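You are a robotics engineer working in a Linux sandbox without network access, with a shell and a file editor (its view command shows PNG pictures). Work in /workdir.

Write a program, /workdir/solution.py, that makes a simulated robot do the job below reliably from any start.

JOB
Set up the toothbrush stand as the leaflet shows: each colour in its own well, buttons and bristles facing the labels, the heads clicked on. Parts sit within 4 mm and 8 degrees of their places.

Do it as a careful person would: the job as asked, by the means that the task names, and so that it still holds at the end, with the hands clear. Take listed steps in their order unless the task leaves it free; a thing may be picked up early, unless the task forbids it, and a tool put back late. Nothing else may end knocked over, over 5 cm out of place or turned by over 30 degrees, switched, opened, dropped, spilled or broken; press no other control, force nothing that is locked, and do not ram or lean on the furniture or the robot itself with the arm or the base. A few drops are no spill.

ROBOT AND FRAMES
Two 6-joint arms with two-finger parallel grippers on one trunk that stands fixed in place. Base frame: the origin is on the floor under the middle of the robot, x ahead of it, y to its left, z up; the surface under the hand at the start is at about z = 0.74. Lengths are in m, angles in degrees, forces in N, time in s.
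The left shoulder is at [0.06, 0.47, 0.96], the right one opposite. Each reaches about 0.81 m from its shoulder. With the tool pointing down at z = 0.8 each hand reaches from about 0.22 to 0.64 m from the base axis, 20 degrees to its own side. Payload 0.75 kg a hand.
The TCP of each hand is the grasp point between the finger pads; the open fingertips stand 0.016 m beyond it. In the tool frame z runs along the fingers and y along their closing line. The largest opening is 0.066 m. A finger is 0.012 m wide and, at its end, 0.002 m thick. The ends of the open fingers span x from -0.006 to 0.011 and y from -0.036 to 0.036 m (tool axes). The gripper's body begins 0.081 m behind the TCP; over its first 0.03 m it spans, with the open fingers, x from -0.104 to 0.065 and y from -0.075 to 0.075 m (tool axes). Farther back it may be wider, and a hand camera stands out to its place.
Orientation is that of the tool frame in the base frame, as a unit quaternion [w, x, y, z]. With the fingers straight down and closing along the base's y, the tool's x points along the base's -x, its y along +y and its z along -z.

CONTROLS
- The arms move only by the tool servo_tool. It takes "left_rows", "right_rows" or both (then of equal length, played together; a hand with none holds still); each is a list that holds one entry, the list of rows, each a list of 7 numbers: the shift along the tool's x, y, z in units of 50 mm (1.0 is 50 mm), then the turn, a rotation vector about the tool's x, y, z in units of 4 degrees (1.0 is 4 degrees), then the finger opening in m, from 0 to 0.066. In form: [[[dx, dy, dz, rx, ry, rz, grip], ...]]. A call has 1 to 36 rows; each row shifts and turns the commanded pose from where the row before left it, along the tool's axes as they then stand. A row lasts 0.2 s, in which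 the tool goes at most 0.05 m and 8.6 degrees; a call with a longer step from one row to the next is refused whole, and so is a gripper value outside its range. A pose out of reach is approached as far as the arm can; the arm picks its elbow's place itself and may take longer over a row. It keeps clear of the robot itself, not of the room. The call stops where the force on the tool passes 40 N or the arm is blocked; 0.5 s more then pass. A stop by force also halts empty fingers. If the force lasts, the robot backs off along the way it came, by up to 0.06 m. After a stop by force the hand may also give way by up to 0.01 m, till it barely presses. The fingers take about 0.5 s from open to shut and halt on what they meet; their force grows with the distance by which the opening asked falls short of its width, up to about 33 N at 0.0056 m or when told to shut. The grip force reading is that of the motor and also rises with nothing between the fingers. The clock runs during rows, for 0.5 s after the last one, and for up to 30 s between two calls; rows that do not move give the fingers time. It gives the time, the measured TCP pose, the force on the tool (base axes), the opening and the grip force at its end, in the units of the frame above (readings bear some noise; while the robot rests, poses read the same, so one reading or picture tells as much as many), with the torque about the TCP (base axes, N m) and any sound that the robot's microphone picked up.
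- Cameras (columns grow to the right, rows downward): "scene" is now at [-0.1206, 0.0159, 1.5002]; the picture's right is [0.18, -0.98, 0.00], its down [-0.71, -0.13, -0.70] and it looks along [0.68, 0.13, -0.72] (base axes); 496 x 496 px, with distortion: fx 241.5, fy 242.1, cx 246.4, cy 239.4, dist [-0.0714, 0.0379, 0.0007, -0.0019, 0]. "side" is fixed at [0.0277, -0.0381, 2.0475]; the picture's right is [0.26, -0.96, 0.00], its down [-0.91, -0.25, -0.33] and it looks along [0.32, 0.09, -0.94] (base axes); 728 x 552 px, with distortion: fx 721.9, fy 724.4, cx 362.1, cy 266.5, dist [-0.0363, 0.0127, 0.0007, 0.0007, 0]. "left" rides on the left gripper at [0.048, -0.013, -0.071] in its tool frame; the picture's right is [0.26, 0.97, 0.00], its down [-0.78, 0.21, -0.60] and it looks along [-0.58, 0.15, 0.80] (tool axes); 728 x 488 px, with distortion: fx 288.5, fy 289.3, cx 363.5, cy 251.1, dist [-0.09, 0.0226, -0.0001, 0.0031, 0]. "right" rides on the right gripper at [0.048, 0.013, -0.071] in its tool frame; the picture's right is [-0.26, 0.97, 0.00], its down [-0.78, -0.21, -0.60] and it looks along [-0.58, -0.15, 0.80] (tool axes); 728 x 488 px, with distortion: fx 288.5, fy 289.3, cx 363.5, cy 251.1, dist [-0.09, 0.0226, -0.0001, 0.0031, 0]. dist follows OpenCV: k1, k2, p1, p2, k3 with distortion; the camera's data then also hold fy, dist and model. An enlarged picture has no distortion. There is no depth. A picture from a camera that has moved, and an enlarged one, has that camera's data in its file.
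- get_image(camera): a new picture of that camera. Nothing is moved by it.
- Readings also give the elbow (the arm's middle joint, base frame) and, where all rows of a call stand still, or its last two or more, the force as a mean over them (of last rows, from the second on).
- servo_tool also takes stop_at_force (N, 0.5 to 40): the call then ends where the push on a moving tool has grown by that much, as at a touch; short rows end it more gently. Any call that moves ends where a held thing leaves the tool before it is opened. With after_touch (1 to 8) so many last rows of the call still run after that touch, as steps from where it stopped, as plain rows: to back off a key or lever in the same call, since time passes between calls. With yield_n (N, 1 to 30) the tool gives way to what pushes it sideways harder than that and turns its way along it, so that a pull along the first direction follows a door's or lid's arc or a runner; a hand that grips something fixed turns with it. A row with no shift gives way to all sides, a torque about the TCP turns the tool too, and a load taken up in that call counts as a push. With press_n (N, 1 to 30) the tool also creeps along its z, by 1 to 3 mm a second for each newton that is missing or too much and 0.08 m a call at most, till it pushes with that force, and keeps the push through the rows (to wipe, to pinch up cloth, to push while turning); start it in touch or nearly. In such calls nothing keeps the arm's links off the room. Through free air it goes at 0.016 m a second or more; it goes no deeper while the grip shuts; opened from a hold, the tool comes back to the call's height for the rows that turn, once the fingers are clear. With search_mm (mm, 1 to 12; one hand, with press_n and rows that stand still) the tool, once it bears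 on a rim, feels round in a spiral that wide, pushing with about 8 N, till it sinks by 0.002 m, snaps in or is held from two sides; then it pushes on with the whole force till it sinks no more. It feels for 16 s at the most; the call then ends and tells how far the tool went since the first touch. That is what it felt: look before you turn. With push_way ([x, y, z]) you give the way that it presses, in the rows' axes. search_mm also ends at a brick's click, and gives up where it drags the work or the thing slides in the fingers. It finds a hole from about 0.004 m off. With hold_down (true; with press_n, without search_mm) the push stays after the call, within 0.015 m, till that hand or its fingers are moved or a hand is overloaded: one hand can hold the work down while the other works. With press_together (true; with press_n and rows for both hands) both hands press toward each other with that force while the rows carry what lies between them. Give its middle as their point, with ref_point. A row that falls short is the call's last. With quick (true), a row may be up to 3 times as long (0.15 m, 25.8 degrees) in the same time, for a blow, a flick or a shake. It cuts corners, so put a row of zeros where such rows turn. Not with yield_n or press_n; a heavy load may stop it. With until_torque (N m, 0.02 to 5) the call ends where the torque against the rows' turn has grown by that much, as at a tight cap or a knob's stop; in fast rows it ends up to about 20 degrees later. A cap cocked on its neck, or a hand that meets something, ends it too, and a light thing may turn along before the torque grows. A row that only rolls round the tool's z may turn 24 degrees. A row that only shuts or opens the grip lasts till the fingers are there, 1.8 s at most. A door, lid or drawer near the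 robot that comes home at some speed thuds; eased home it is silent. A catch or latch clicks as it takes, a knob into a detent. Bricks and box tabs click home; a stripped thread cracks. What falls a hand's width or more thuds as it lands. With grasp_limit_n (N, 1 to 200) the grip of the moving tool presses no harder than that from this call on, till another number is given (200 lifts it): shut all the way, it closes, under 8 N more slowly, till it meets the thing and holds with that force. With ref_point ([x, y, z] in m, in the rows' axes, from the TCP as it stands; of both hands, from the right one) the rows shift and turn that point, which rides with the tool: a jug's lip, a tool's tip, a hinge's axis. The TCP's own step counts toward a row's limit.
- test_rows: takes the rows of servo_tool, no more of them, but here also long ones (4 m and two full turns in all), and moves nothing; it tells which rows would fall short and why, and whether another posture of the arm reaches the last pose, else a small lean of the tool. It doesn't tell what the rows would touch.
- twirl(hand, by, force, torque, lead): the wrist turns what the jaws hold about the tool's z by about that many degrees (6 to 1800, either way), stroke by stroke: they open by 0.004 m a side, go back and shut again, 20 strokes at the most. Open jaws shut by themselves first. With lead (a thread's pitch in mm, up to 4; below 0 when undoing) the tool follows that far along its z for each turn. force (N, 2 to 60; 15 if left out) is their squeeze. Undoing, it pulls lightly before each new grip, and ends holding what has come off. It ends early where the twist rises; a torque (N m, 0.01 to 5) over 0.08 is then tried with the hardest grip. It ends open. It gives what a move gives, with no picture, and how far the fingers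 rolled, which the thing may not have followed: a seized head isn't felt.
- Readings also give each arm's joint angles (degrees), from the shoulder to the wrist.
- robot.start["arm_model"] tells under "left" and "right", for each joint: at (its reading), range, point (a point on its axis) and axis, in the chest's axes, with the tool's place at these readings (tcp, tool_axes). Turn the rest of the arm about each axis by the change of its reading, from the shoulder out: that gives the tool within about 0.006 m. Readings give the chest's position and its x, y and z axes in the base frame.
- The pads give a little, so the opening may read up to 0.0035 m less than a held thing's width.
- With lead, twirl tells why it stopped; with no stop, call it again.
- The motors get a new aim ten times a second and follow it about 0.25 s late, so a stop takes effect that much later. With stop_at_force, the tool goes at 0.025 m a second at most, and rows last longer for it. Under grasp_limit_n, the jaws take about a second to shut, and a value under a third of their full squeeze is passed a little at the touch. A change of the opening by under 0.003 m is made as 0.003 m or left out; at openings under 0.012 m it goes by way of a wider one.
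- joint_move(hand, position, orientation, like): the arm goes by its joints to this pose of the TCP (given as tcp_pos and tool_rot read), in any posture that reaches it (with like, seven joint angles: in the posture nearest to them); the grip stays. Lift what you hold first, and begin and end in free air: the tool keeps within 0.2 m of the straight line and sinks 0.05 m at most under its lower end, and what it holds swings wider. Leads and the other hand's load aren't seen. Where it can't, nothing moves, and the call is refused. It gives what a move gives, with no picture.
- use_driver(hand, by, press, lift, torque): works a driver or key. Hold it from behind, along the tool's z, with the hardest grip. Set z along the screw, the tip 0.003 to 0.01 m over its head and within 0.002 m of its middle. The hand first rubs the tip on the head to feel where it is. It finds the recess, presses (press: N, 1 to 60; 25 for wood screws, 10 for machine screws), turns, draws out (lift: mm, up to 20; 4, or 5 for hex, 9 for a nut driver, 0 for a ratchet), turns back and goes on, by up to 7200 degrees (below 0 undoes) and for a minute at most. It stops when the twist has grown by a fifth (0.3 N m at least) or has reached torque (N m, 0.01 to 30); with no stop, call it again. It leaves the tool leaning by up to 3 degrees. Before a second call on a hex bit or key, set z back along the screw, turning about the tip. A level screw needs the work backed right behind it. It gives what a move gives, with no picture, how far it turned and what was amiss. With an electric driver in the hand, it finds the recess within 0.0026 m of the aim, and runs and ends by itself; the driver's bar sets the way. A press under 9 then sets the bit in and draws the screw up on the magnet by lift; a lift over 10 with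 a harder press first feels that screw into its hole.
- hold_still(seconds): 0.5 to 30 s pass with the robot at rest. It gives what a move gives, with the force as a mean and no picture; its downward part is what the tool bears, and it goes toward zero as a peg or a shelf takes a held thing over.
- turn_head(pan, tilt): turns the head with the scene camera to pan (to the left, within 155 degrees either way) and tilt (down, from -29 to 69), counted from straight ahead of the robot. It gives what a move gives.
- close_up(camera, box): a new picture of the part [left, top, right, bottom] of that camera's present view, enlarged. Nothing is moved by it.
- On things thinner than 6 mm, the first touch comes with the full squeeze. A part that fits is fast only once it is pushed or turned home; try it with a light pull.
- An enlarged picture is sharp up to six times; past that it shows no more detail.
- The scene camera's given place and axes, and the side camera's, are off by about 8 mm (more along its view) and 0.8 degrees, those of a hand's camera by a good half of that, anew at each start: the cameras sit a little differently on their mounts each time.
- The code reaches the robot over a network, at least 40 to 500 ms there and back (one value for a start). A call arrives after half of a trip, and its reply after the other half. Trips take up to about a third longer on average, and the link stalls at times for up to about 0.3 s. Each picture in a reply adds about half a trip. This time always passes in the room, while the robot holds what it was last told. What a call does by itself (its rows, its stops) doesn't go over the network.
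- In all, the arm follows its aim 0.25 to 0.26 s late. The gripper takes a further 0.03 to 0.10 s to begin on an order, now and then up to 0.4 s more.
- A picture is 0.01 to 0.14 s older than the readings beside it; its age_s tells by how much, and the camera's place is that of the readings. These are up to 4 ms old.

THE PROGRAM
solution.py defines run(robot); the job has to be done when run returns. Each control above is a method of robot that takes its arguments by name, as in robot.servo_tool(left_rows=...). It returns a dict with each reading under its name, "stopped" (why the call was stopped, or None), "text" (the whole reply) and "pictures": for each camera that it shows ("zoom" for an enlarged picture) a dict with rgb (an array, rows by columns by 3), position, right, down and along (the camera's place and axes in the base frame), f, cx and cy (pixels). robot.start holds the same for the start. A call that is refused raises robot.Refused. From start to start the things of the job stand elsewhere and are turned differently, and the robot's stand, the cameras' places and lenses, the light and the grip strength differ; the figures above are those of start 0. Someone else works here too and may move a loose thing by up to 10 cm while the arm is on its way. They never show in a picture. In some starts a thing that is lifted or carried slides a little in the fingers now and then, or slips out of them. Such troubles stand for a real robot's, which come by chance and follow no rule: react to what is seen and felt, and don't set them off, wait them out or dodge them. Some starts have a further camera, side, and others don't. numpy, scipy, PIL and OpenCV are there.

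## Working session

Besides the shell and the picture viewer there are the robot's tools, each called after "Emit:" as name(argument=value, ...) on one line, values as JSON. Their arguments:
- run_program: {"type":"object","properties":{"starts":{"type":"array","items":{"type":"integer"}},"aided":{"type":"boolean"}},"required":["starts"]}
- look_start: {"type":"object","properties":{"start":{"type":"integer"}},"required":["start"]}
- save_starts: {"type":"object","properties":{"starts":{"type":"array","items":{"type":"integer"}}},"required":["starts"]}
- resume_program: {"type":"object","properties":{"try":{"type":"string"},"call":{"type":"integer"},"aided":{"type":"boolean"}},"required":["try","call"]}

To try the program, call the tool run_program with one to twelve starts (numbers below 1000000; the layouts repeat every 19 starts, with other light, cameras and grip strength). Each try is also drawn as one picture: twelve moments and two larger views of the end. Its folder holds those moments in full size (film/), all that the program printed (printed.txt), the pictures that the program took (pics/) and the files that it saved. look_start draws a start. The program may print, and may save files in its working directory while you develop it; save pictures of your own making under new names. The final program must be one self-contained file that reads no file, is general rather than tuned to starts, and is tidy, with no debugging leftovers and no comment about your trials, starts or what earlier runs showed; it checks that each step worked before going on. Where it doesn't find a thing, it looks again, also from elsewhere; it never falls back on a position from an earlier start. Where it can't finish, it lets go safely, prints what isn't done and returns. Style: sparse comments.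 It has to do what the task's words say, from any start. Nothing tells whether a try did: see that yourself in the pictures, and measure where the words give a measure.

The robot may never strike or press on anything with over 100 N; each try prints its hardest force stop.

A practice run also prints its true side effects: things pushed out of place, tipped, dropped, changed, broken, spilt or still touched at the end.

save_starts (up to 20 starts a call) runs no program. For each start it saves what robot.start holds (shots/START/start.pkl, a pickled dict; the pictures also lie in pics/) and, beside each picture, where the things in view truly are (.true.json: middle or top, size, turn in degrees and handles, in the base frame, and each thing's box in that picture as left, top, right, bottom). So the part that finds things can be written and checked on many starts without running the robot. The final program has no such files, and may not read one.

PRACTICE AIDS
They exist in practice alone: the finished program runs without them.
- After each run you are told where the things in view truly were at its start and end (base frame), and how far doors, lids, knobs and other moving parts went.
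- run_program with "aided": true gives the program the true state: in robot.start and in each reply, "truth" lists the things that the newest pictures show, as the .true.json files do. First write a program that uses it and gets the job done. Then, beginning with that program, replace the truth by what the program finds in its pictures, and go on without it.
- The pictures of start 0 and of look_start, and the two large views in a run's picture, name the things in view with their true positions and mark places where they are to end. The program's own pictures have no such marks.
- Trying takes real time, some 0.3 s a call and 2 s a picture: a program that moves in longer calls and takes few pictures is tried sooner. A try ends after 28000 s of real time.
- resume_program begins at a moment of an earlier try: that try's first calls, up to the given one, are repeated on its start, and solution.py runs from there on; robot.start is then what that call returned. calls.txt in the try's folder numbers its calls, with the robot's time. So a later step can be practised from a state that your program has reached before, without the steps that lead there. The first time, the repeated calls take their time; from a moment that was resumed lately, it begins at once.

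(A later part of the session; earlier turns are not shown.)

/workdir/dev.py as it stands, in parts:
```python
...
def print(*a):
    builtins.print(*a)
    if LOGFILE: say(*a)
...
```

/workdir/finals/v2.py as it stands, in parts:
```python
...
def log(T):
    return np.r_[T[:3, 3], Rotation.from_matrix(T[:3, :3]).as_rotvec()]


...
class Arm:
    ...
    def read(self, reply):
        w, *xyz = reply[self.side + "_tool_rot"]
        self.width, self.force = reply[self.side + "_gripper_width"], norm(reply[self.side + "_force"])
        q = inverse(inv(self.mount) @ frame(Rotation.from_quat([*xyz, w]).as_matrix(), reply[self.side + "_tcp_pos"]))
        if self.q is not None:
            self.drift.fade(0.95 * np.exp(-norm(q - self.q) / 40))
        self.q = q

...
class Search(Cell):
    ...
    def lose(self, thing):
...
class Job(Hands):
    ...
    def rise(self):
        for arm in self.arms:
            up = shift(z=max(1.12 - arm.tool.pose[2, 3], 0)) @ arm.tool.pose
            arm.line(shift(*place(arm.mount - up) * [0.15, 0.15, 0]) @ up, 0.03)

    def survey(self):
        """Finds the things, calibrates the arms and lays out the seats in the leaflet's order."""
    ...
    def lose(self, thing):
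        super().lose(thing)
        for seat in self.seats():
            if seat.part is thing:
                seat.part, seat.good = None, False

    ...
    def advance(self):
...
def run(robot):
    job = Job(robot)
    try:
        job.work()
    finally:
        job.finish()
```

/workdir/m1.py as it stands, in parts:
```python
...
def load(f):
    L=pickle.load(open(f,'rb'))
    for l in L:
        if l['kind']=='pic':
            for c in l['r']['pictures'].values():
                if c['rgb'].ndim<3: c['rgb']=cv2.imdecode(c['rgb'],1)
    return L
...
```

View /workdir/runs/036_start124/film.png

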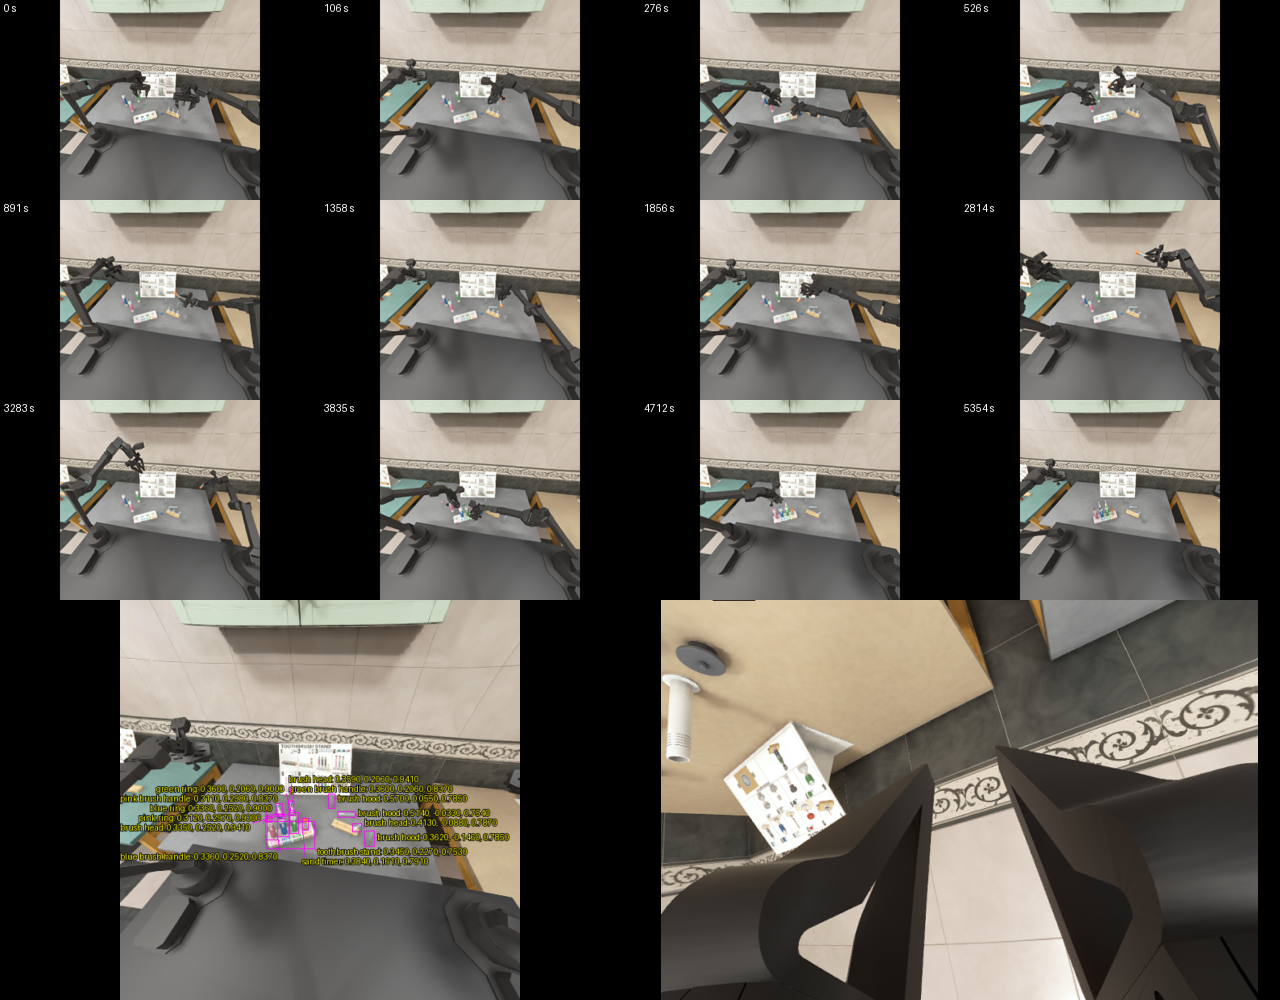

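```bash
cd /workdir
cat > exp_timer.py <<'E'

def experiment(cell):
    cell.rise(); bad = 0
    while bad < 2 and not (cell.stages and cell.stages[0][0].part):
        try:
            cell.advance() if cell.stages else cell.survey()
        except (Setback, cell.robot.Refused) as trouble:
            print("Setback:", trouble); bad += 1
            if isinstance(trouble, Lost): cell.lose(trouble.thing)
E
./build.sh dev.py exp_timer.py; cat src/d_vision.py | head -180
```

```text
2332 solution.py


# ---------------------------------------------------------------- vision

EDGE_CONTRAST = 12.0
RANDOM = np.random.default_rng(0)


def told_pose(data):
    u, _, v = np.linalg.svd(np.c_[data["right"], data["down"], data["along"]])
    return frame(u @ v, data["position"])


class Camera(Node):
    def __init__(self, belief, name, data, parent, T, cov):
        super().__init__(belief, parent, T, cov)
        self.name = name
        self.lens = np.array([[data["f"], 0, data["cx"]], [0, data["f"], data["cy"]], [0, 0, 1]])
        self.size = np.array(data["rgb"].shape[1::-1], float)
        rgb = data["rgb"].reshape(-1, 3).astype(float)
        rgb = rgb[(rgb.min(1) > 45) & (rgb.max(1) < 240)]
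        self.balance = 1 / np.median(rgb / rgb.mean(1, keepdims=True), axis=0)

    def box(self, points, pad=0.012):
        """The part of the view that holds these points of the room."""
        p = apply(inv(self.pose), points)
        p[:, 2] = np.maximum(p[:, 2], 0.03)
        xy = p[:, :2] / p[:, 2:]
        xy /= (1 + 0.12 * np.minimum(norm(xy), 1.5) ** 2)[:, None] ** 0.6
        uv, margin = xy * self.lens[0, 0] + self.lens[:2, 2], pad * self.lens[0, 0] / p[:, 2:]
        low, high = np.clip((uv - margin).min(0), 0, self.size), np.clip((uv + margin).max(0), 0, self.size)
        half = self.size / 2 * np.clip(((high - low) / self.size).max(), 1 / 6, 0.99)
        middle = np.clip((low + high) / 2, half + 1, self.size - half - 1)
        return [int(round(v)) for v in (*(middle - half), *(middle + half))]


class Picture:
    """An enlarged picture, which has no distortion."""

    def __init__(self, camera, data):
        self.camera, self.f, self.centre = camera, data["f"], np.array([data["cx"], data["cy"]])
        self.image = cv2.GaussianBlur((data["rgb"] * camera.balance).astype(np.float32), (0, 0), 0.8)
        self.size = np.array(self.image.shape[1::-1])
        self.levels = {}

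    def pixels(self, points):
        return points[..., :2] / np.maximum(points[..., 2:], 0.01) * self.f + self.centre

    def holds(self, uv):
        return ((uv > 3) & (uv < self.size - 4)).all(-1)

    def at(self, image, points):
        at = np.clip(self.pixels(points).round().astype(int), 0, self.size - 1)
        return image[at[..., 1], at[..., 0]]

    def colours(self, uv):
        grid = uv.reshape(len(uv), -1, 2).astype(np.float32)
        found = cv2.remap(self.image, grid, None, cv2.INTER_LINEAR, borderMode=cv2.BORDER_REPLICATE)
        return found.reshape(uv.shape[:-1] + (3,))

    def normals(self, T, rows):
        """Pixels of an outline at pose T before the camera, its outward normals, and the pixels' derivatives."""
        p = apply(T, rows[:, :3])
        lens = np.zeros((len(p), 2, 3))
        lens[:, 0, 0] = lens[:, 1, 1] = 1
        lens[:, :, 2] = -p[:, :2] / p[:, 2:]
        lens = (lens * self.f / p[:, 2:, None]) @ T[:3, :3]
        normal = unit((lens @ rows[:, 3:6, None])[..., 0])[:, ::-1] * [1, -1]
        normal *= np.sign(((lens @ rows[:, 6:9, None])[..., 0] * normal).sum(1))[:, None]
        return self.pixels(p), normal, np.concatenate([lens, np.cross(rows[:, None, :3], lens)], -1)

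    def evidence(self, uv, normal, rows, blur):
        """How well, from 0 to 1, the picture shows each edge at these pixels, when blurred by so many pixels."""
        level = int(np.clip(round(np.log2(max(blur, 1))), 0, 4))
        if level not in self.levels:
            image = self.image
            for _ in range(level):
                image = cv2.pyrDown(image)
            image = cv2.GaussianBlur(image, (0, 0), 0.7)
            self.levels[level] = np.stack([cv2.Sobel(image, -1, 1 - k, k, scale=0.3) for k in (0, 1)], 2)
        slopes = self.levels[level]
        at = np.clip(np.round(uv / 2 ** level).astype(int), 0, np.array(slopes.shape[1::-1]) - 1)
        slope = slopes[at[..., 1], at[..., 0]]
        n = normal.astype(np.float32)[..., None]
        across = slope[..., 0, :] * n[:, 0] + slope[..., 1, :] * n[:, 1]
        along = slope[..., 0, :] * n[:, 1] - slope[..., 1, :] * n[:, 0]
        strength = np.maximum(response(across, rows) - np.maximum(response(along, rows), response(-along, rows)), 0)
        return strength / (strength + 0.6) * self.holds(uv)


def response(slope, rows):
    """Strength of an outward colour slope as the edge of each row's paint."""
    paint = rows[:, 9:12].astype(np.float32)
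    painted = np.maximum(-np.einsum("...ij,ij->...i", slope, paint), 0)
    plain = np.sqrt(np.einsum("...j,...j->...", slope, slope))
    return np.where(paint.any(1), painted, plain) * (rows[:, 12] / EDGE_CONTRAST).astype(np.float32)


class Fit:
    """Fits an outline to a picture, from the pose T before the camera and its covariance."""

    def __init__(self, picture, outline, T, cov):
        self.picture, self.expected, self.T = picture, T, T
        self.cov = cov + spread(0.02, 0.005)
        self.prior = np.linalg.inv(self.cov)
        self.quality = self.count = self.surprise = 0
        for step in (self.search, self.refine, self.refine):
            self.rows = outline(self.T)
            if len(self.rows) < 10:
                self.quality = 0
                break
            step()

    def search(self):
        cov = self.cov
        for _ in range(7):
            rows = self.rows[::1 + len(self.rows) // 130]
            uv, normal, J = self.picture.normals(self.T, rows)
            across = (normal[:, None] @ J)[:, 0]
            scatter = np.sqrt(np.percentile(((across @ cov) * across).sum(1), 70))
            if scatter < 0.8:
                break
            steps = RANDOM.standard_normal((1200, 6)) @ np.linalg.cholesky(cov).T
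            steps[0] = 0
            total = steps + log(inv(self.expected) @ self.T)
            shown = self.picture.evidence(uv + np.moveaxis(J @ steps.T, 2, 0), normal, rows, scatter / 3)
            score = 60 * shown.mean(1) - 0.5 * ((total @ self.prior) * total).sum(1)
            best = steps[np.argsort(-score)[:25]]
            self.T = self.T @ exp(best[np.argmin(norm((best[:5] - np.median(best[:5], 0)) @ across.T))])
            cov = 0.8 * np.cov(best.T) + 0.08 * cov

    def refine(self):
        rows, reach = self.rows, 6
        uv, normal, J = self.picture.normals(self.T, rows)
        J = (normal[:, None] @ J)[:, 0]
        tangent, steps = normal[:, ::-1] * [1, -1], np.arange(-reach - 1, reach + 2)
        grid = (uv[:, None, None] + normal[:, None, None] * steps[:, None, None]
                + tangent[:, None, None] * np.array([-2.4, -1.2, 0, 1.2, 2.4])[:, None])
        profile = self.picture.colours(grid).mean(2)
        strength = response(np.swapaxes(profile[:, 2:] - profile[:, :-2], 0, 1), rows).T
        left, middle, right = strength[:, :-2], strength[:, 1:-1], strength[:, 2:]
        peak = (middle >= left) & (middle > right) & (middle > 0.35)
        place = steps[2:-2] + 0.5 * (left - right) / np.minimum(left - 2 * middle + right, -1e-6)
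        merit = peak * middle / (middle + 1)
        start, step, each = log(inv(self.expected) @ self.T), np.zeros(6), np.arange(len(rows))
        for width in (2.5, 1.6, 1.0, 0.7, 0.7):
            likely = merit / (1 + ((place - (J @ step)[:, None]) / width) ** 2) ** 2
            chosen = likely.argmax(1)
            found, trust = place[each, chosen], likely[each, chosen] / 0.5 ** 2
            weight = J.T @ (J * trust[:, None])
            step = np.linalg.solve(weight + self.prior, J.T @ (trust * found) - self.prior @ start)
        self.miss = np.where(peak[each, chosen], found - J @ step, np.inf)
        self.count = int((abs(self.miss) < 1.2).sum())
        self.quality = self.count / len(rows)
        self.weight, self.pull = weight, J.T @ (trust * found) + weight @ start
        self.T = self.T @ exp(step)
        self.surprise = (start + step) @ self.prior @ (start + step)

    def merit(self):
        return self.quality - self.surprise / 300

    def tell(self, belief, H):
        """Passes the fit on to the filter, allowing for errors that all its edges share."""
        middle = self.rows[:, :3].mean(0)
        ray = apply(inv(self.T), np.zeros(3)) - middle
        size = np.sqrt(((self.rows[:, :3] - middle) ** 2).sum(1).mean())
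        blur = np.hypot(0.08 * MM, 0.25 * norm(ray) / self.picture.f)
        shared = spread(blur / MM, np.degrees(1.5 * blur / size))
        shared[:3, :3] += np.outer(ray, ray) * (blur / size) ** 2
        A = adjoint(shift(*middle))
        damp = np.linalg.inv(np.eye(6) + self.weight @ A @ shared @ A.T)
        belief.correct(H, damp @ self.weight, damp @ self.pull)
```

Emit:
run_program(starts=[124], aided=true)

```text
start 124: the program ran to its end; ended at 209 s after 114 calls; force stops 0; side effects: none; picture: runs/037_start124/film.png
truly, at the start (base frame, m): toothbrush stand middle [0.345, 0.227, 0.753], turned -62.0 degrees; pink brush handle middle [0.4, 0.383, 0.831], turned -59.0 degrees; pink ring middle [0.5, 0.556, 0.744], turned 86.0 degrees; brush hood middle [0.362, -0.146, 0.785], turned 178.0 degrees; blue brush handle middle [0.467, 0.481, 0.831], turned -102.0 degrees; blue ring middle [0.416, 0.072, 0.744], turned -66.0 degrees; brush hood middle [0.57, 0.055, 0.785], turned -51.0 degrees; green brush handle middle [0.547, 0.363, 0.831], turned -61.0 degrees; green ring middle [0.506, 0.293, 0.744], turned 3.0 degrees; brush hood middle [0.519, -0.078, 0.785], turned -126.0 degrees; sand timer middle [0.629, -0.147, 0.781], turned -62.0 degrees; brush head middle [0.446, 0.008, 0.786], turned -109.0 degrees; brush head middle [0.432, -0.034, 0.786], turned -109.0 degrees; brush head middle [0.418, -0.077, 0.786], turned -109.0 degrees; peg block middle [0.433, -0.035, 0.75], turned -109.0 degrees; toothbrush stand leaflet middle [0.739, 0.174, 0.873], turned -82.0 degrees
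truly, at the end (base frame, m): toothbrush stand middle [0.345, 0.227, 0.753], turned -62.0 degrees; pink brush handle middle [0.4, 0.383, 0.831], turned -59.0 degrees; pink ring middle [0.5, 0.556, 0.744], turned 86.0 degrees; brush hood middle [0.362, -0.146, 0.785], turned 178.0 degrees; blue brush handle middle [0.467, 0.481, 0.831], turned -102.0 degrees; blue ring middle [0.416, 0.072, 0.744], turned -66.0 degrees; brush hood middle [0.57, 0.055, 0.785], turned -51.0 degrees; green brush handle middle [0.547, 0.363, 0.831], turned -61.0 degrees; green ring middle [0.506, 0.293, 0.744], turned 3.0 degrees; brush hood middle [0.519, -0.078, 0.785], turned -126.0 degrees; sand timer middle [0.385, 0.16, 0.791], turned -13.0 degrees; brush head middle [0.446, 0.008, 0.786], turned -109.0 degrees; brush head middle [0.432, -0.034, 0.786], turned -109.0 degrees; brush head middle [0.418, -0.077, 0.786], turned -109.0 degrees; peg block middle [0.433, -0.035, 0.75], turned -109.0 degrees; toothbrush stand leaflet middle [0.739, 0.174, 0.873], turned -82.0 degrees
real 151 cpu 40 calls 114 pics 31 sim 209
```

```bash
cd /workdir && sed -n '/TAKE/,$p' runs/037_start124/log.txt | cut -c1-170; python3 - <<'E'
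import json,glob
fs=sorted(glob.glob('/workdir/runs/036_start124/pics/*_zoom.png'),key=lambda f:int(f.split('/')[-1].split('_')[0]))
calls=[l.split()[:2] for l in open('/workdir/runs/036_start124/calls.txt') if 'close_up' in l]
for i in range(20,60):
    d=json.load(open(fs[i][:-4]+'.json')); print(i,calls[i],fs[i].split('/')[-1],[round(v,4) for v in d['position']],[round(v,3) for v in d['along']])
E
```

```text
TAKE timer right tilt 40 cost 0.7 call 62 t 129   
    m 23 right timer: q0.89 s6 n114 LOOSE1 d0.4 true[-1.3 -3.9 -0.   0. ]
    m 24 right timer: q0.90 s4 n114 d0.8 true[-2.2 -3.8  0.   0. ]
    width 0.0228
    m 25 right timer: q0.88 s1 n109 LOOSE1 d1.2 true[-1.8 -1.5  0.9  0. ]
    m 26 right stand: q0.94 s0 n83 d0.0 true[-2.2 -1.4 -0.  -0.3]
    m 26 right timer: q0.86 s0 n110 d0.0 true[-1.6 -1.5  0.8  0. ]
    m 27 left stand: q0.95 s3 n61 d0.4 true[-2.5 -1.2 -0.  -0.3]
    m 27 left timer: q0.93 s20 n97 LOOSE1 d0.4 true[-2.2 -1.3  0.6  0. ]
    m 26 right timer: q0.86 s1 n110 d0.1 true[-2.1 -1.3  0.6  0. ]
       line [-1.4 -0.  26.7  0.1  0.   0.1]
       creep [-1.  -0.9 16.6 -0.2  0.4  0.1]
       settle [-0.3  1.5 17.   0.1  0.   0.2]
       creep [ 0.3 -0.7 14.9  0.1  0.1  0. ]
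       line [ 6.2  0.7 14.6  0.1 -1.5 -0.4]
       line [ 3.7  0.1  3.2  0.  -0.7 -0.1]
    m 28 right timer: q0.74 s0 n90 LOOSE3 d3.8 true[-3.7 -2.4  1.1  0. ]
    m 29 right stand: q0.93 s2 n100 d0.3 true[-2.6 -1.3 -0.  -0.4]
    m 29 right timer: q0.94 s2 n90 d0.4 true[-2.8 -1.2  0.1  0. ]
    m 30 left stand: q0.96 s1 n50 d0.2 true[-2.7 -1.  -0.  -0.4]
    m 30 left timer: q0.83 s10 n90 LOOSE1 d0.4 true[-3.  -1.4  0.3  0. ]
  PUT timer [-0.1  0.   0.3  0.   0.1 -0.2]   true[-3.  -1.4  0.3  0. ] 
real 151 cpu 40 calls 114 pics 31 sim 209
20 ['57', '126.7'] 071_zoom.png [0.0667, -0.0689, 1.0813] [0.659, 0.692, -0.294]
21 ['59', '128.3'] 073_zoom.png [0.0668, -0.069, 1.0811] [0.659, 0.692, -0.294]
22 ['62', '136.5'] 077_zoom.png [-0.1184, 0.0158, 1.5037] [0.713, 0.127, -0.69]
23 ['66', '144.9'] 082_zoom.png [0.4751, -0.1614, 0.9403] [0.973, 0.06, -0.225]
24 ['70', '150.3'] 086_zoom.png [0.514, -0.1531, 0.8628] [0.972, 0.058, -0.226]
25 ['81', '171.5'] 100_zoom.png [0.3323, 0.0941, 0.8948] [0.562, 0.802, -0.204]
26 ['85', '183.0'] 105_zoom.png [0.3321, 0.0945, 0.8934] [0.561, 0.802, -0.205]
27 ['87', '184.6'] 107_zoom.png [0.3657, 0.3479, 0.9379] [0.134, -0.937, -0.322]
28 ['103', '204.7'] 125_zoom.png [0.33, 0.0951, 0.8803] [0.556, 0.801, -0.222]
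29 ['105', '206.2'] 127_zoom.png [0.3653, 0.3476, 0.9363] [0.132, -0.937, -0.322]
30 ['121', '227.2'] 145_zoom.png [0.3303, 0.0948, 0.8846] [0.558, 0.806, -0.199]
31 ['123', '228.8'] 147_zoom.png [0.3651, 0.347, 0.9355] [0.132, -0.937, -0.323]
32 ['141', '253.5'] 167_zoom.png [0.3307, 0.0901, 0.8707] [0.564, 0.819, -0.101]
33 ['143', '255.1'] 169_zoom.png [0.3653, 0.3469, 0.935] [0.132, -0.937, -0.324]
34 ['160', '278.4'] 188_zoom.png [0.3264, 0.0909, 0.8632] [0.569, 0.822, -0.014]
35 ['162', '279.9'] 190_zoom.png [0.3653, 0.3469, 0.9347] [0.132, -0.937, -0.324]
36 ['179', '310.0'] 209_zoom.png [-0.1184, 0.0158, 1.5037] [0.713, 0.127, -0.69]
37 ['185', '325.0'] 216_zoom.png [0.3616, 0.0723, 0.8477] [0.285, 0.955, 0.086]
38 ['187', '326.5'] 219_zoom.png [0.2976, 0.2789, 0.9657] [0.543, -0.674, -0.5]
39 ['204', '351.1'] 245_zoom.png [0.3567, 0.0716, 0.8486] [0.272, 0.959, 0.082]
40 ['206', '352.6'] 247_zoom.png [0.2965, 0.2789, 0.9635] [0.54, -0.673, -0.505]
41 ['223', '377.5'] 273_zoom.png [0.3519, 0.0722, 0.8517] [0.265, 0.961, 0.08]
42 ['225', '379.0'] 275_zoom.png [0.2965, 0.2787, 0.9628] [0.539, -0.673, -0.506]
43 ['238', '398.9'] 297_zoom.png [0.3525, 0.0743, 0.8506] [0.254, 0.964, 0.083]
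44 ['240', '400.4'] 299_zoom.png [0.2965, 0.2787, 0.9624] [0.539, -0.673, -0.507]
45 ['258', '427.4'] 327_zoom.png [0.3528, 0.0737, 0.852] [0.253, 0.964, 0.087]
46 ['260', '428.9'] 329_zoom.png [0.2963, 0.2786, 0.9621] [0.539, -0.672, -0.508]
47 ['275', '454.9'] 352_zoom.png [-0.1184, 0.0158, 1.5037] [0.713, 0.127, -0.69]
48 ['281', '467.9'] 359_zoom.png [0.3345, 0.0946, 1.023] [0.533, 0.827, 0.177]
49 ['283', '469.6'] 361_zoom.png [0.2649, 0.335, 1.0327] [0.6, -0.738, -0.309]
50 ['300', '492.8'] 387_zoom.png [0.3456, 0.0728, 1.1548] [0.249, 0.951, 0.181]
51 ['302', '494.3'] 389_zoom.png [0.2642, 0.3348, 1.0311] [0.598, -0.738, -0.312]
52 ['320', '518.5'] 416_zoom.png [0.3481, 0.0688, 1.1561] [0.225, 0.958, 0.181]
53 ['322', '520.0'] 418_zoom.png [0.2642, 0.3346, 1.0307] [0.597, -0.739, -0.313]
54 ['340', '543.9'] 445_zoom.png [0.3475, 0.0684, 1.1594] [0.214, 0.958, 0.192]
55 ['342', '545.5'] 447_zoom.png [0.2643, 0.3342, 1.0304] [0.597, -0.738, -0.314]
56 ['360', '569.9'] 474_zoom.png [0.3497, 0.0623, 1.1662] [0.193, 0.961, 0.2]
57 ['362', '571.5'] 476_zoom.png [0.2643, 0.3342, 1.0303] [0.597, -0.738, -0.314]
58 ['380', '599.2'] 502_zoom.png [-0.1184, 0.0158, 1.5037] [0.713, 0.127, -0.69]
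59 ['387', '614.1'] 510_zoom.png [0.3847, 0.0493, 1.0727] [0.35, 0.918, 0.188]
```

```bash
cd /workdir && ls runs/*/log.txt | awk -F/ '{print substr($2,1,3)}' | uniq -c; python3 - <<'E'
import glob,re,collections
import numpy as np
st=collections.defaultdict(list)
for f in sorted(glob.glob('/workdir/runs/0[23][0-9]_*/log.txt')):
    if int(f.split('/')[-2][:3])<27: continue
    t=open(f).read()
    for blk in t.split('TAKE ')[1:]:
        head=blk.split('\n')[0]
        if 'RELAY' in head or 'LYING' in head: continue
        kind=[k for k in ('timer','handle','ring','head','hood') if k in head.split('tilt')[0]][0]
        body=blk.split('  PUT')[0]
        n=body.count(' settle [')
        st[kind].append((n-(2 if kind in('ring','hood') else 1),f.split('/')[-2],head[:60]))
for k,v in st.items():
    print(k,len(v),sorted(collections.Counter(x[0] for x in v).items()))
for x in st['timer']:
    print(x)
E
```

```text
      1 025
      4 026
     12 027
     12 028
     12 029
     12 031
     12 032
      2 033
      1 034
      8 035
      1 037
timer 72 [(-1, 11), (0, 49), (1, 7), (2, 4), (4, 1)]
handle 201 [(-1, 16), (0, 133), (1, 38), (2, 6), (3, 6), (4, 2)]
ring 196 [(-2, 14), (0, 178), (1, 4)]
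head 193 [(-1, 15), (0, 176), (2, 1), (11, 1)]
hood 169 [(-2, 8), (0, 138), (1, 15), (2, 4), (3, 2), (6, 1), (35, 1)]
(0, '027_start39', 'timer right tilt 30 cost 0.0 call 44 t 99 ')
(0, '027_start42', 'timer right tilt 25 cost 0.0 call 44 t 103 ')
(0, '027_start43', 'timer left tilt 25 cost 0.0 call 45 t 98 ')
(0, '027_start44', 'timer left tilt 25 cost 0.0 call 44 t 96 ')
(0, '027_start45', 'timer left tilt 35 cost 0.2 call 44 t 114 ')
(0, '027_start47', 'timer left tilt 25 cost 0.0 call 44 t 92 ')
(0, '027_start48', 'timer right tilt 40 cost 0.8 call 45 t 98 ')
(1, '027_start49', 'timer left tilt 25 cost 0.0 call 44 t 105 ')
(1, '027_start50', 'timer left tilt 25 cost 0.0 call 45 t 101 ')
(0, '027_start51', 'timer left tilt 30 cost 0.1 call 44 t 95 ')
(0, '027_start52', 'timer right tilt 30 cost 0.0 call 45 t 122 ')
(0, '027_start53', 'timer right tilt 45 cost 0.8 call 45 t 109 ')
(0, '028_start57', 'timer right tilt 25 cost 0.0 call 60 t 118 ')
(-1, '028_start58', 'timer right tilt 30 cost 0.0 call 60 t 119 ')
(0, '028_start59', 'timer left tilt 25 cost 0.0 call 107 t 214 ')
(1, '028_start60', 'timer left tilt 20 cost 0.0 call 60 t 121 ')
(1, '028_start61', 'timer right tilt 25 cost 0.0 call 60 t 135 ')
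(0, '028_start62', 'timer left tilt 25 cost 0.0 call 62 t 132 ')
(-1, '028_start63', 'timer left tilt 25 cost 0.0 call 60 t 111 ')
(0, '028_start63', 'timer left tilt 25 cost 0.0 call 84 t 158 ')
(-1, '028_start64', 'timer left tilt 35 cost 0.2 call 60 t 116 ')
(0, '028_start65', 'timer right tilt 30 cost 0.1 call 60 t 125 ')
(0, '028_start66', 'timer left tilt 25 cost 0.0 call 60 t 110 ')
(0, '028_start67', 'timer right tilt 40 cost 0.7 call 62 t 136 ')
(-1, '028_start68', 'timer left tilt 25 cost 0.0 call 62 t 140 ')
(0, '029_start69', 'timer left tilt 20 cost 0.0 call 62 t 125 ')
(0, '029_start70', 'timer left tilt 25 cost 0.0 call 60 t 134 ')
(0, '029_start71', 'timer right tilt 30 cost 0.0 call 62 t 135 ')
(0, '029_start72', 'timer right tilt 45 cost 0.9 call 60 t 116 ')
(1, '029_start73', 'timer left tilt 35 cost 0.6 call 60 t 141 ')
(0, '029_start74', 'timer left tilt 25 cost 0.0 call 63 t 122 ')
(0, '029_start75', 'timer right tilt 25 cost 0.0 call 62 t 136 ')
(2, '029_start76', 'timer right tilt 25 cost 0.0 call 60 t 116 ')
(1, '029_start77', 'timer right tilt 30 cost 0.0 call 60 t 120 ')
(0, '029_start78', 'timer left tilt 25 cost 0.0 call 111 t 204 ')
(0, '029_start79', 'timer left tilt 25 cost 0.0 call 60 t 122 ')
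(0, '029_start80', 'timer right tilt 25 cost 0.0 call 60 t 121 ')
(1, '031_start100', 'timer left tilt 25 cost 0.0 call 60 t 136 ')
(0, '031_start101', 'timer left tilt 25 cost 0.0 call 70 t 161 ')
(0, '031_start102', 'timer left tilt 35 cost 0.3 call 60 t 121 ')
(0, '031_start103', 'timer right tilt 30 cost 0.1 call 60 t 147 ')
(0, '031_start104', 'timer left tilt 25 cost 0.0 call 60 t 125 ')
(0, '031_start93', 'timer left tilt 25 cost 0.0 call 60 t 150 ')
(2, '031_start94', 'timer right tilt 25 cost 0.0 call 60 t 117 ')
(0, '031_start95', 'timer right tilt 25 cost 0.0 call 62 t 131 ')
(0, '031_start96', 'timer right tilt 30 cost 0.0 call 60 t 135 ')
(0, '031_start97', 'timer left tilt 25 cost 0.0 call 109 t 231 ')
(0, '031_start98', 'timer left tilt 25 cost 0.0 call 62 t 126 ')
(2, '031_start99', 'timer right tilt 25 cost 0.0 call 60 t 132 ')
(-1, '032_start105', 'timer right tilt 40 cost 0.7 call 62 t 133   ')
(0, '032_start106', 'timer left tilt 20 cost 0.0 call 60 t 127   ')
(-1, '032_start107', 'timer left tilt 20 cost 0.0 call 62 t 124   ')
(0, '032_start108', 'timer left tilt 25 cost 0.0 call 62 t 117   ')
(0, '032_start109', 'timer right tilt 30 cost 0.0 call 62 t 126   ')
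(0, '032_start110', 'timer right tilt 45 cost 1.1 call 61 t 136   ')
(-1, '032_start111', 'timer left tilt 35 cost 0.6 call 60 t 120   ')
(0, '032_start112', 'timer left tilt 25 cost 0.0 call 69 t 156   ')
(0, '032_start113', 'timer right tilt 25 cost 0.0 call 62 t 139   ')
(0, '032_start114', 'timer right tilt 25 cost 0.0 call 60 t 120   ')
(-1, '032_start115', 'timer right tilt 30 cost 0.0 call 62 t 118   ')
(0, '032_start116', 'timer left tilt 25 cost 0.0 call 104 t 192   ')
(-1, '033_start111', 'timer left tilt 20 cost 0.6 call 60 t 119   ')
(-1, '033_start115', 'timer right tilt 30 cost 0.0 call 60 t 116   ')
(0, '035_start201', 'timer left tilt 20 cost 0.0 call 62 t 130   ')
(0, '035_start202', 'timer left tilt 20 cost 0.0 call 62 t 147   ')
(4, '035_start203', 'timer left tilt 25 cost 0.0 call 60 t 125   ')
(0, '035_start204', 'timer right tilt 30 cost 0.0 call 62 t 135   ')
(-1, '035_start208', 'timer right tilt 25 cost 0.0 call 60 t 141   ')
(0, '035_start211', 'timer left tilt 25 cost 0.0 call 111 t 223   ')
(0, '035_start212', 'timer left tilt 25 cost 0.0 call 62 t 125   ')
(2, '035_start214', 'timer left tilt 25 cost 0.0 call 62 t 146   ')
(0, '037_start124', 'timer right tilt 40 cost 0.7 call 62 t 129   ')
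```

```bash
cd /workdir && sed -n 1,75p src/b_shapes.py; cat mont.py
```

```text
# ---------------------------------------------------------------- shapes
# Sizes are in mm, with the origin in the middle of a thing's foot and its front towards -y.
# An outline has a row for each edge point: place, tangent, outward direction, paint, gain.

def tint(*rgb):
    return unit(np.array(rgb) - np.mean(rgb))


PAINT = {"pink": tint(165, 80, 120), "blue": tint(30, 85, 160), "green": tint(35, 125, 50),
         "orange": tint(150, 75, 20), "wood": tint(180, 140, 85), "clear": tint(95, 108, 114),
         "light": unit([1, 1, 1]), "dark": -unit([1, 1, 1]), "plain": np.zeros(3)}
COLOURS = ("pink", "blue", "green")
WELLS = (-78, -26, 26, 78)
WELL_Y, WELL_FLOOR, TIMER_FLOOR, STAND_TOP = 4, 6, 10, 26
LABEL_HALF, LABEL_FRONT, LABEL_BACK, LABEL_Z = 19.88, -33.45, -20.55, 26.5
PEGS, BLOCK_TOP = (-45, 0, 45), 10
SHOULDER, COLLAR, HEAD_SEAT, SHAFT_TIP = 150, 158, 159, 182
HEAD_TRAVEL = 14 * MM
LEAFLET_SLOPE = turn(0, -28)


def edge_rows(points, tangent, outward, paint):
    rows = np.ones((len(points), 13))
    for k, column in enumerate((points, tangent, outward, PAINT[paint])):
        rows[:, 3 * k:3 * k + 3] = column
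    return rows


def line(a, b, outward, paint, step=5.0):
    a, b = np.array(a, float), np.array(b, float)
    count = max(1, round(norm(b - a) / step))
    return edge_rows(a + (b - a) * (np.arange(count)[:, None] + 0.5) / count, b - a, outward, paint)


def rectangle(x0, x1, y0, y1, z, paint, step=5.0):
    return np.vstack([line((x0, y, z), (x1, y, z), way * Y, paint, step) for y, way in ((y0, -1), (y1, 1))]
                     + [line((x, y0, z), (x, y1, z), way * X, paint, step) for x, way in ((x0, -1), (x1, 1))])


def moved(T, rows):
    rows = rows.copy()
    rows[:, :9] = (rows[:, :9].reshape(-1, 3) @ T[:3, :3].T).reshape(-1, 9)
    rows[:, :3] += T[:3, 3]
    return rows


def spokes(angles):
    return np.c_[np.cos(angles), np.sin(angles), np.zeros(len(angles))]


def lathe(eye, profile, step):
    """Silhouette and paint borders of a body turned about z; profile: (radius, z, paint up to the next)."""
    corners = np.array([p[:2] for p in profile], float)
    along = unit(np.diff(corners, axis=0))
    normals = along[:, ::-1] * [1, -1]
    distance, towards = max(norm(eye[:2]), 1e-6), np.arctan2(eye[1], eye[0])
    angles = np.radians(np.arange(7.5, 360, 15))
    out = spokes(towards + angles)
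    facing = (normals[:, :1] * (distance * np.cos(angles) - corners[:-1, :1])
              + normals[:, 1:] * (eye[2] - corners[:-1, 1:]))
    rows = [np.empty((0, 13))]
    for i, (r, z, paint) in enumerate(profile[:-1]):
        if paint is None:
            continue
        (r2, z2), (nr, nz) = corners[i + 1], normals[i]
        cosine = (r - nz * (eye[2] - z) / nr) / distance if nr > 1e-6 else 2
        if abs(cosine) < 1 and abs(z2 - z) > 2:
            for side in spokes(towards + np.arccos(cosine) * np.array([-1, 1])):
                rows.append(line(side * r + Z * z, side * r2 + Z * z2, side * nr + Z * nz, paint, step))
        before = profile[i - 1][2] if i else None
        if before is None:
            continue
        points, tangent = out * r + Z * z, np.cross(Z, out)
import sys
from PIL import Image, ImageDraw
out, cols, w = sys.argv[1], int(sys.argv[2]), int(sys.argv[3]); fs=sys.argv[4:]
ims=[]
for f in fs:
    m=Image.open(f).convert('RGB'); s=min(w/m.width, w*.8/m.height); m=m.resize((int(m.width*s),int(m.height*s)),Image.LANCZOS)
    ImageDraw.Draw(m).text((3,3),f.split('/')[-1],fill='red'); ims.append(m)
h=max(m.height for m in ims)
W=Image.new('RGB',(cols*w,h*((len(ims)+cols-1)//cols)))
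for i,m in enumerate(ims): W.paste(m,((i%cols)*w,(i//cols)*h))
W.save(out)
```

```bash
cd /workdir && for r in 035_start203 035_start214 031_start94 031_start99; do echo == $r; awk '/TAKE timer/{p=1} p{print} /PUT timer/{if(p)exit}' runs/$r/log.txt | grep -v '^    m .* stand' | cut -c1-130 | tail -n +4 | head -52; done
```

```text
== 035_start203
    m 23 left timer: q0.93 s1 n106 d0.9 true[-5.4  8.9  0.8 -0. ]
    m 24 left timer: q0.93 s0 n107 d0.1 true[-4.7  8.7  0.2 -0. ]
    m 25 right timer: q0.87 s10 n75 LOOSE1 d0.9 true[-5.4  8.5  0.9 -0. ]
    m 24 left timer: q0.93 s1 n107 d0.1 true[-5.4  8.5  0.9 -0. ]
       line [-1.3 -0.  30.7 -0.   0.2  0. ]
       creep [ 1.5  0.3 16.4 -0.  -0.3 -0.1]
       settle [ 0.7 -1.2 15.2 -0.1 -0.2  0.1]
       creep [-0.4 -0.8 14.7  0.   0.1  0.1]
       line [-4.4  0.7 14.6  0.2  1.2  0.2]
       line [-3.1  0.9  3.6  0.2  0.8 -0.2]
    m 26 left timer: q0.97 s0 n87 LOOSE3 d3.0 true[-6.5  8.6  0.8 -0. ]
       line [ 3.  -0.5 27.6 -0.5 -2.7 -0.2]
    m 27 left timer: q0.90 s10 n108 d3.0 true[-3.9  7.4  0.9 -0. ]
    m 28 right timer: q0.84 s3 n75 d0.4 true[-4.2  7.3  1.2 -0. ]
    m 27 left timer: q0.89 s2 n108 d0.1 true[-4.1  7.2  1.2 -0. ]
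       line [ 0.4 -1.3 28.7  0.   0.   0.1]
       creep [ 1.6 -0.1 18.6 -0.1 -0.2 -0.1]
       settle [-0.   0.6 18.  -0.1 -0.2 -0.1]
       creep [-2.8  1.3 16.2  0.1  0.5 -0.1]
       line [-0.9  0.3 28.1 -0.1  0.   0. ]
    m 29 left timer: q0.91 s0 n108 d0.3 true[-5.8  8.6 -0.3 -0. ]
    m 30 right timer: q0.81 s6 n75 LOOSE1 d0.6 true[-5.8  8.5  0.3 -0. ]
    m 29 left timer: q0.90 s1 n108 d0.0 true[-5.8  8.5  0.3 -0. ]
       line [-3.4  1.4 31.3  0.   0.5 -0. ]
       creep [-0.4  2.2 21.8  0.1  0.2 -0.4]
       settle [ 0.5  1.2 18.1 -0.  -0.1  0. ]
       creep [-0.7  1.1 14.1 -0.1  0.2  0. ]
       line [-5.8  2.3 13.9  0.3  1.4  0.3]
       line [-4.4  1.4  2.4  0.   0.9 -0.3]
    m 31 left timer: q0.93 s0 n86 LOOSE3 d5.4 true[-8.  10.7  1.5 -0. ]
       line [ 2.3 -0.6 28.3 -1.6 -4.7 -0.1]
    m 32 left timer: q0.91 s0 n107 d0.2 true[-5.8  8.1  0.8 -0. ]
    m 33 right timer: q0.92 s3 n76 d0.2 true[-5.8  8.2  0.8 -0. ]
    m 32 left timer: q0.91 s0 n107 d0.0 true[-5.8  8.1  0.8 -0. ]
       line [-3.4  0.5 28.5  0.2  0.3 -0.3]
       creep [-0.7 -1.9 19.5 -0.1 -0.2  0.5]
       settle [-0.5 -0.  19.4  0.2 -0.1  0. ]
       creep [-1.6  0.3 14.1  0.2  0.2  0. ]
       line [-6.   1.5 14.1  0.6  1.4 -0. ]
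       line [-8.1  2.2 13.8  0.7  1.9 -0.5]
       line [-4.1  2.7 26.9  0.4  1.6 -0.9]
    m 34 left timer: q0.88 s1 n106 LOOSE3 d7.9 true[-10.6  12.1   2.3  -0. ]
    m 35 right timer: q0.87 s12 n78 LOOSE1 d0.7 true[-10.5  12.2   2.9  -0. ]
    m 34 left timer: q0.83 s1 n109 d0.0 true[-10.5  12.1   2.8  -0. ]
       line [ 1.2 -1.  24.  -0.2 -0.1 -0. ]
       creep [ 1.  -2.7 18.2 -0.2 -0.1  0.4]
       settle [ 1.6 -1.4 17.2 -0.2 -0.2 -0. ]
       creep [ 0.1 -1.2 14.4 -0.2  0.2  0.1]
       line [ 0.1 -0.2  2.6  0.   0.2  0.2]
       line [ 0.1 -0.4 -0.   0.   0.2  0.2]
    m 36 left timer: q0.80 s2 n86 d0.1 true[-5.4  9.2 -0.1 -0. ]
    m 37 left timer: q0.92 s6 n90 d0.6 true[-5.7  9.1  0.1 -0. ]
== 035_start214
    m 24 left timer: q0.88 s3 n112 LOOSE1 d0.1 true[-6.5  0.2  0.  -0. ]
    width 0.023
    m 25 left timer: q0.90 s0 n109 LOOSE1 d0.6 true[-9.3  0.3 -0.1 -0. ]
    m 26 left timer: q0.94 s0 n109 d0.1 true[-8.5 -0.2  0.5 -0. ]
    m 27 right timer: q0.97 s16 n92 d0.9 true[-8.1  0.   1.1 -0. ]
    m 26 left timer: q0.93 s1 n109 d0.1 true[-8.2 -0.   1.1 -0. ]
       line [-1.2  0.9 27.4  0.2  0.1 -0. ]
       creep [ 1.3 -2.4 17.1 -0.4  0.  -0. ]
       settle [-0.2  1.6 21.7  0.3 -0.  -0.2]
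       creep [-0.4  1.3 14.6  0.2 -0.   0.2]
       line [ 0.3  3.3 10.8  0.6 -0.1  0.2]
       line [-0.8  3.2  6.9  0.6 -0.  -0.1]
    m 28 left timer: q0.91 s4 n93 LOOSE3 d8.4 true[-9.7  0.2  1.1 -0. ]
       line [ 1.2 -1.2 30.  -1.2 -1.1 -0. ]
    m 29 left timer: q0.93 s1 n108 d0.3 true[-9.2 -0.2 -0.  -0. ]
    m 30 right timer: q0.93 s13 n91 d0.8 true[-8.8 -0.   0.5 -0. ]
    m 29 left timer: q0.94 s2 n108 d0.1 true[-8.9 -0.1  0.5 -0. ]
       line [-0.6 -0.3 25.3 -0.   0.1  0.1]
       creep [ 0.6  1.5 20.8  0.5  0.1 -0.1]
       settle [ 0.8 -0.8 18.6 -0.2 -0.   0. ]
       creep [ 0.9  0.9 14.5  0.2 -0.1 -0. ]
       line [-1.2  4.  10.7  0.8  0.1  0.1]
       line [-2.1  4.5  6.8  1.   0.2  0.4]
    m 31 left timer: q0.97 s5 n92 LOOSE3 d9.7 true[-11.4  -1.5   0.8  -0. ]
       line [ 1.2  1.2 30.3 -1.8 -3.8  0.4]
    m 32 left timer: q0.96 s0 n103 d0.1 true[-8.8 -0.4  0.5 -0. ]
    m 33 right timer: q0.92 s13 n90 LOOSE1 d0.7 true[-8.4 -0.3  0.9 -0. ]
    m 32 left timer: q0.96 s1 n102 d0.1 true[-8.5 -0.3  0.9 -0. ]
       line [ 0.1  2.  27.6  0.3  0.2  0.3]
       creep [ 1.7 -0.7 18.3  0.  -0.  -0. ]
       settle [ 1.8  2.  20.6  0.2  0.1 -0.1]
       creep [ 1.4 -0.4 14.6 -0.3 -0.  -0. ]
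       line [-0.7  0.8  0.8  0.1  0.1  0.2]
    m 34 left timer: q0.82 s0 n83 LOOSE3 d2.1 true[-11.1   0.3   0.8  -0. ]
    m 35 left timer: q0.87 s5 n90 LOOSE1 d0.6 true[-8.3  0.3  0.1 -0. ]
    m 36 right timer: q0.88 s8 n90 LOOSE1 d0.4 true[-8.2  0.4  0.4 -0. ]
  PUT timer [ 0.1 -0.4  0.4  0.2  0.   0.3]   true[-8.2  0.4  0.4 -0. ] 
== 031_start94
    width 0.023
    m 24 right timer: q0.93 s1 n107 d0.4 true[-4.4  0.6  0.9  0. ]
    m 25 right timer: q0.94 s0 n108 d0.1 true[-4.5  0.9 -0.2  0. ]
    m 26 left timer: q0.86 s17 n92 LOOSE1 d1.0 true[-4.9  0.4  0.4  0. ]
    m 25 right timer: q0.94 s3 n109 d0.1 true[-4.9  0.5  0.4  0. ]
       line [-0.4 -0.9 27.1 -0.2 -0.   0.1]
       creep [-1.3 -0.1 19.   0.   0.2  0. ]
       settle [ 0.4  0.  18.1 -0.  -0.2  0.1]
       creep [ 1.9  0.9 14.9  0.2 -0.4  0.1]
       line [ 0.6 -0.4 29.2  0.  -0.3  0.2]
    m 27 right timer: q0.94 s2 n107 d1.0 true[-3.9 -1.  -0.9  0. ]
    m 28 left timer: q0.87 s6 n92 LOOSE3 d2.8 true[-5.6 -3.1 -0.3  0. ]
    m 27 right timer: q0.95 s39 n108 LOOSE1 d1.8 true[-5.  -1.4 -0.   0. ]
       line [ 2.4  0.4 29.5  0.2 -0.3 -0.4]
       creep [-2.2 -0.4 18.5 -0.1  0.5  0. ]
       settle [ 1.   0.5 18.2  0.  -0.2 -0.1]
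       creep [ 2.1  1.9 16.6  0.4 -0.6 -0.1]
       line [ 1.   1.7 28.   0.3 -0.3 -0.2]
    m 29 right timer: q0.97 s7 n107 d0.8 true[-5.2  1.4  0.5  0. ]
    m 30 left timer: q0.97 s12 n91 d0.6 true[-5.   1.1  1.   0. ]
    m 29 right timer: q0.97 s5 n106 d0.1 true[-5.   1.2  1.   0. ]
       line [-0.3  0.8 27.4 -0.  -0.3  0. ]
       creep [-1.  -0.7 18.8 -0.1 -0.1  0.2]
       settle [-1.  -0.7 18.8 -0.1 -0.1  0.2]
       creep [-0.7 -0.8 11.3 -0.   0.1  0.1]
       line [ 0.5 -0.1  0.6  0.1  0.   0.1]
    m 31 right timer: q0.89 s2 n84 d0.0 true[-4.8  0.9  0.5  0. ]
    m 32 right timer: q0.88 s7 n90 d0.7 true[-5.   0.8  0.   0. ]
    m 33 left timer: q0.92 s10 n90 d0.4 true[-4.9  0.6  0.3  0. ]
  PUT timer [ 0.4 -0.2  0.4  0.   0.1  0.2]   true[-4.9  0.6  0.3  0. ] 
== 031_start99
    m 23 right timer: q0.91 s3 n114 d0.2 true[ 2.6 -1.4  0.   0. ]
    width 0.0227
    m 24 right timer: q0.90 s2 n105 d1.0 true[ 2.2 -0.6 -0.5  0. ]
    m 25 right timer: q0.82 s0 n104 d0.2 true[ 2.6 -0.5 -0.1  0. ]
    m 26 left timer: q0.86 s17 n77 d0.8 true[ 2.6 -0.3  0.5  0. ]
    m 25 right timer: q0.80 s1 n105 d0.1 true[ 2.6 -0.2  0.5  0. ]
       line [-1.5 -1.2 22.9 -0.2  0.2  0. ]
       creep [-0.4 -0.5 19.2 -0.2  0.1  0.1]
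       settle [-0.4 -0.5 19.2 -0.2  0.1  0.1]
       creep [ 1.   2.2 14.9  0.5 -0.1 -0.1]
       line [ 1.7  2.1 31.1  0.6 -0.2 -0.4]
    m 27 right timer: q0.88 s1 n104 d0.1 true[ 2.7  0.  -1.1  0. ]
    m 28 left timer: q0.84 s24 n77 LOOSE1 d1.5 true[ 2.3 -0.   0.5  0. ]
    m 27 right timer: q0.86 s6 n105 d0.1 true[2.3 0.1 0.4 0. ]
       line [ 1.4  2.3 29.9  0.7 -0.7  0.1]
       creep [-1.4  0.1 19.4 -0.   0.1 -0. ]
       settle [ 0.  -0.7 17.6 -0.2  0.   0. ]
       creep [ 1.3  1.6 15.8  0.3 -0.2  0.1]
       line [ 2.2  1.9 31.6  0.5 -0.2 -0.1]
    m 29 right timer: q0.86 s2 n105 d0.2 true[ 1.9  0.2 -1.4  0. ]
    m 30 left timer: q0.86 s15 n77 d1.1 true[ 2.  -0.2 -0.2  0. ]
    m 29 right timer: q0.86 s5 n105 d0.1 true[ 2.1 -0.1 -0.2  0. ]
       line [ 2.6  1.8 30.7  0.5 -0.5  0. ]
       creep [ 0.3 -0.5 20.3 -0.   0.1  0.2]
       settle [ 0.3 -0.5 20.3 -0.   0.1  0.2]
       creep [-0.6 -1.2 10.2  0.  -0.1 -0.1]
       line [ 0.1 -0.7  0.1  0.1 -0.1 -0. ]
    m 31 right timer: q0.87 s4 n83 d0.0 true[ 1.7 -0.6 -0.1  0. ]
    m 32 right timer: q0.90 s5 n90 LOOSE1 d0.6 true[ 1.7 -0.4  0.1  0. ]
    m 33 left timer: q0.84 s5 n80 LOOSE1 d0.3 true[ 1.8 -0.6  0.3  0. ]
  PUT timer [0.4 0.  0.4 0.1 0.1 0.1]   true[ 1.8 -0.6  0.3  0. ] 
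```

```bash
cd /workdir && python3 - <<'E'
import glob,subprocess
fs=sorted(glob.glob('/workdir/runs/036_start124/pics/*_zoom.png'),key=lambda f:int(f.split('/')[-1].split('_')[0]))
subprocess.run(['python3','mont.py','m.png','4','400']+[fs[i] for i in (26,27,28,29,30,31,32,33,34,35,37,38)])
E
```

```text
(no output)
```

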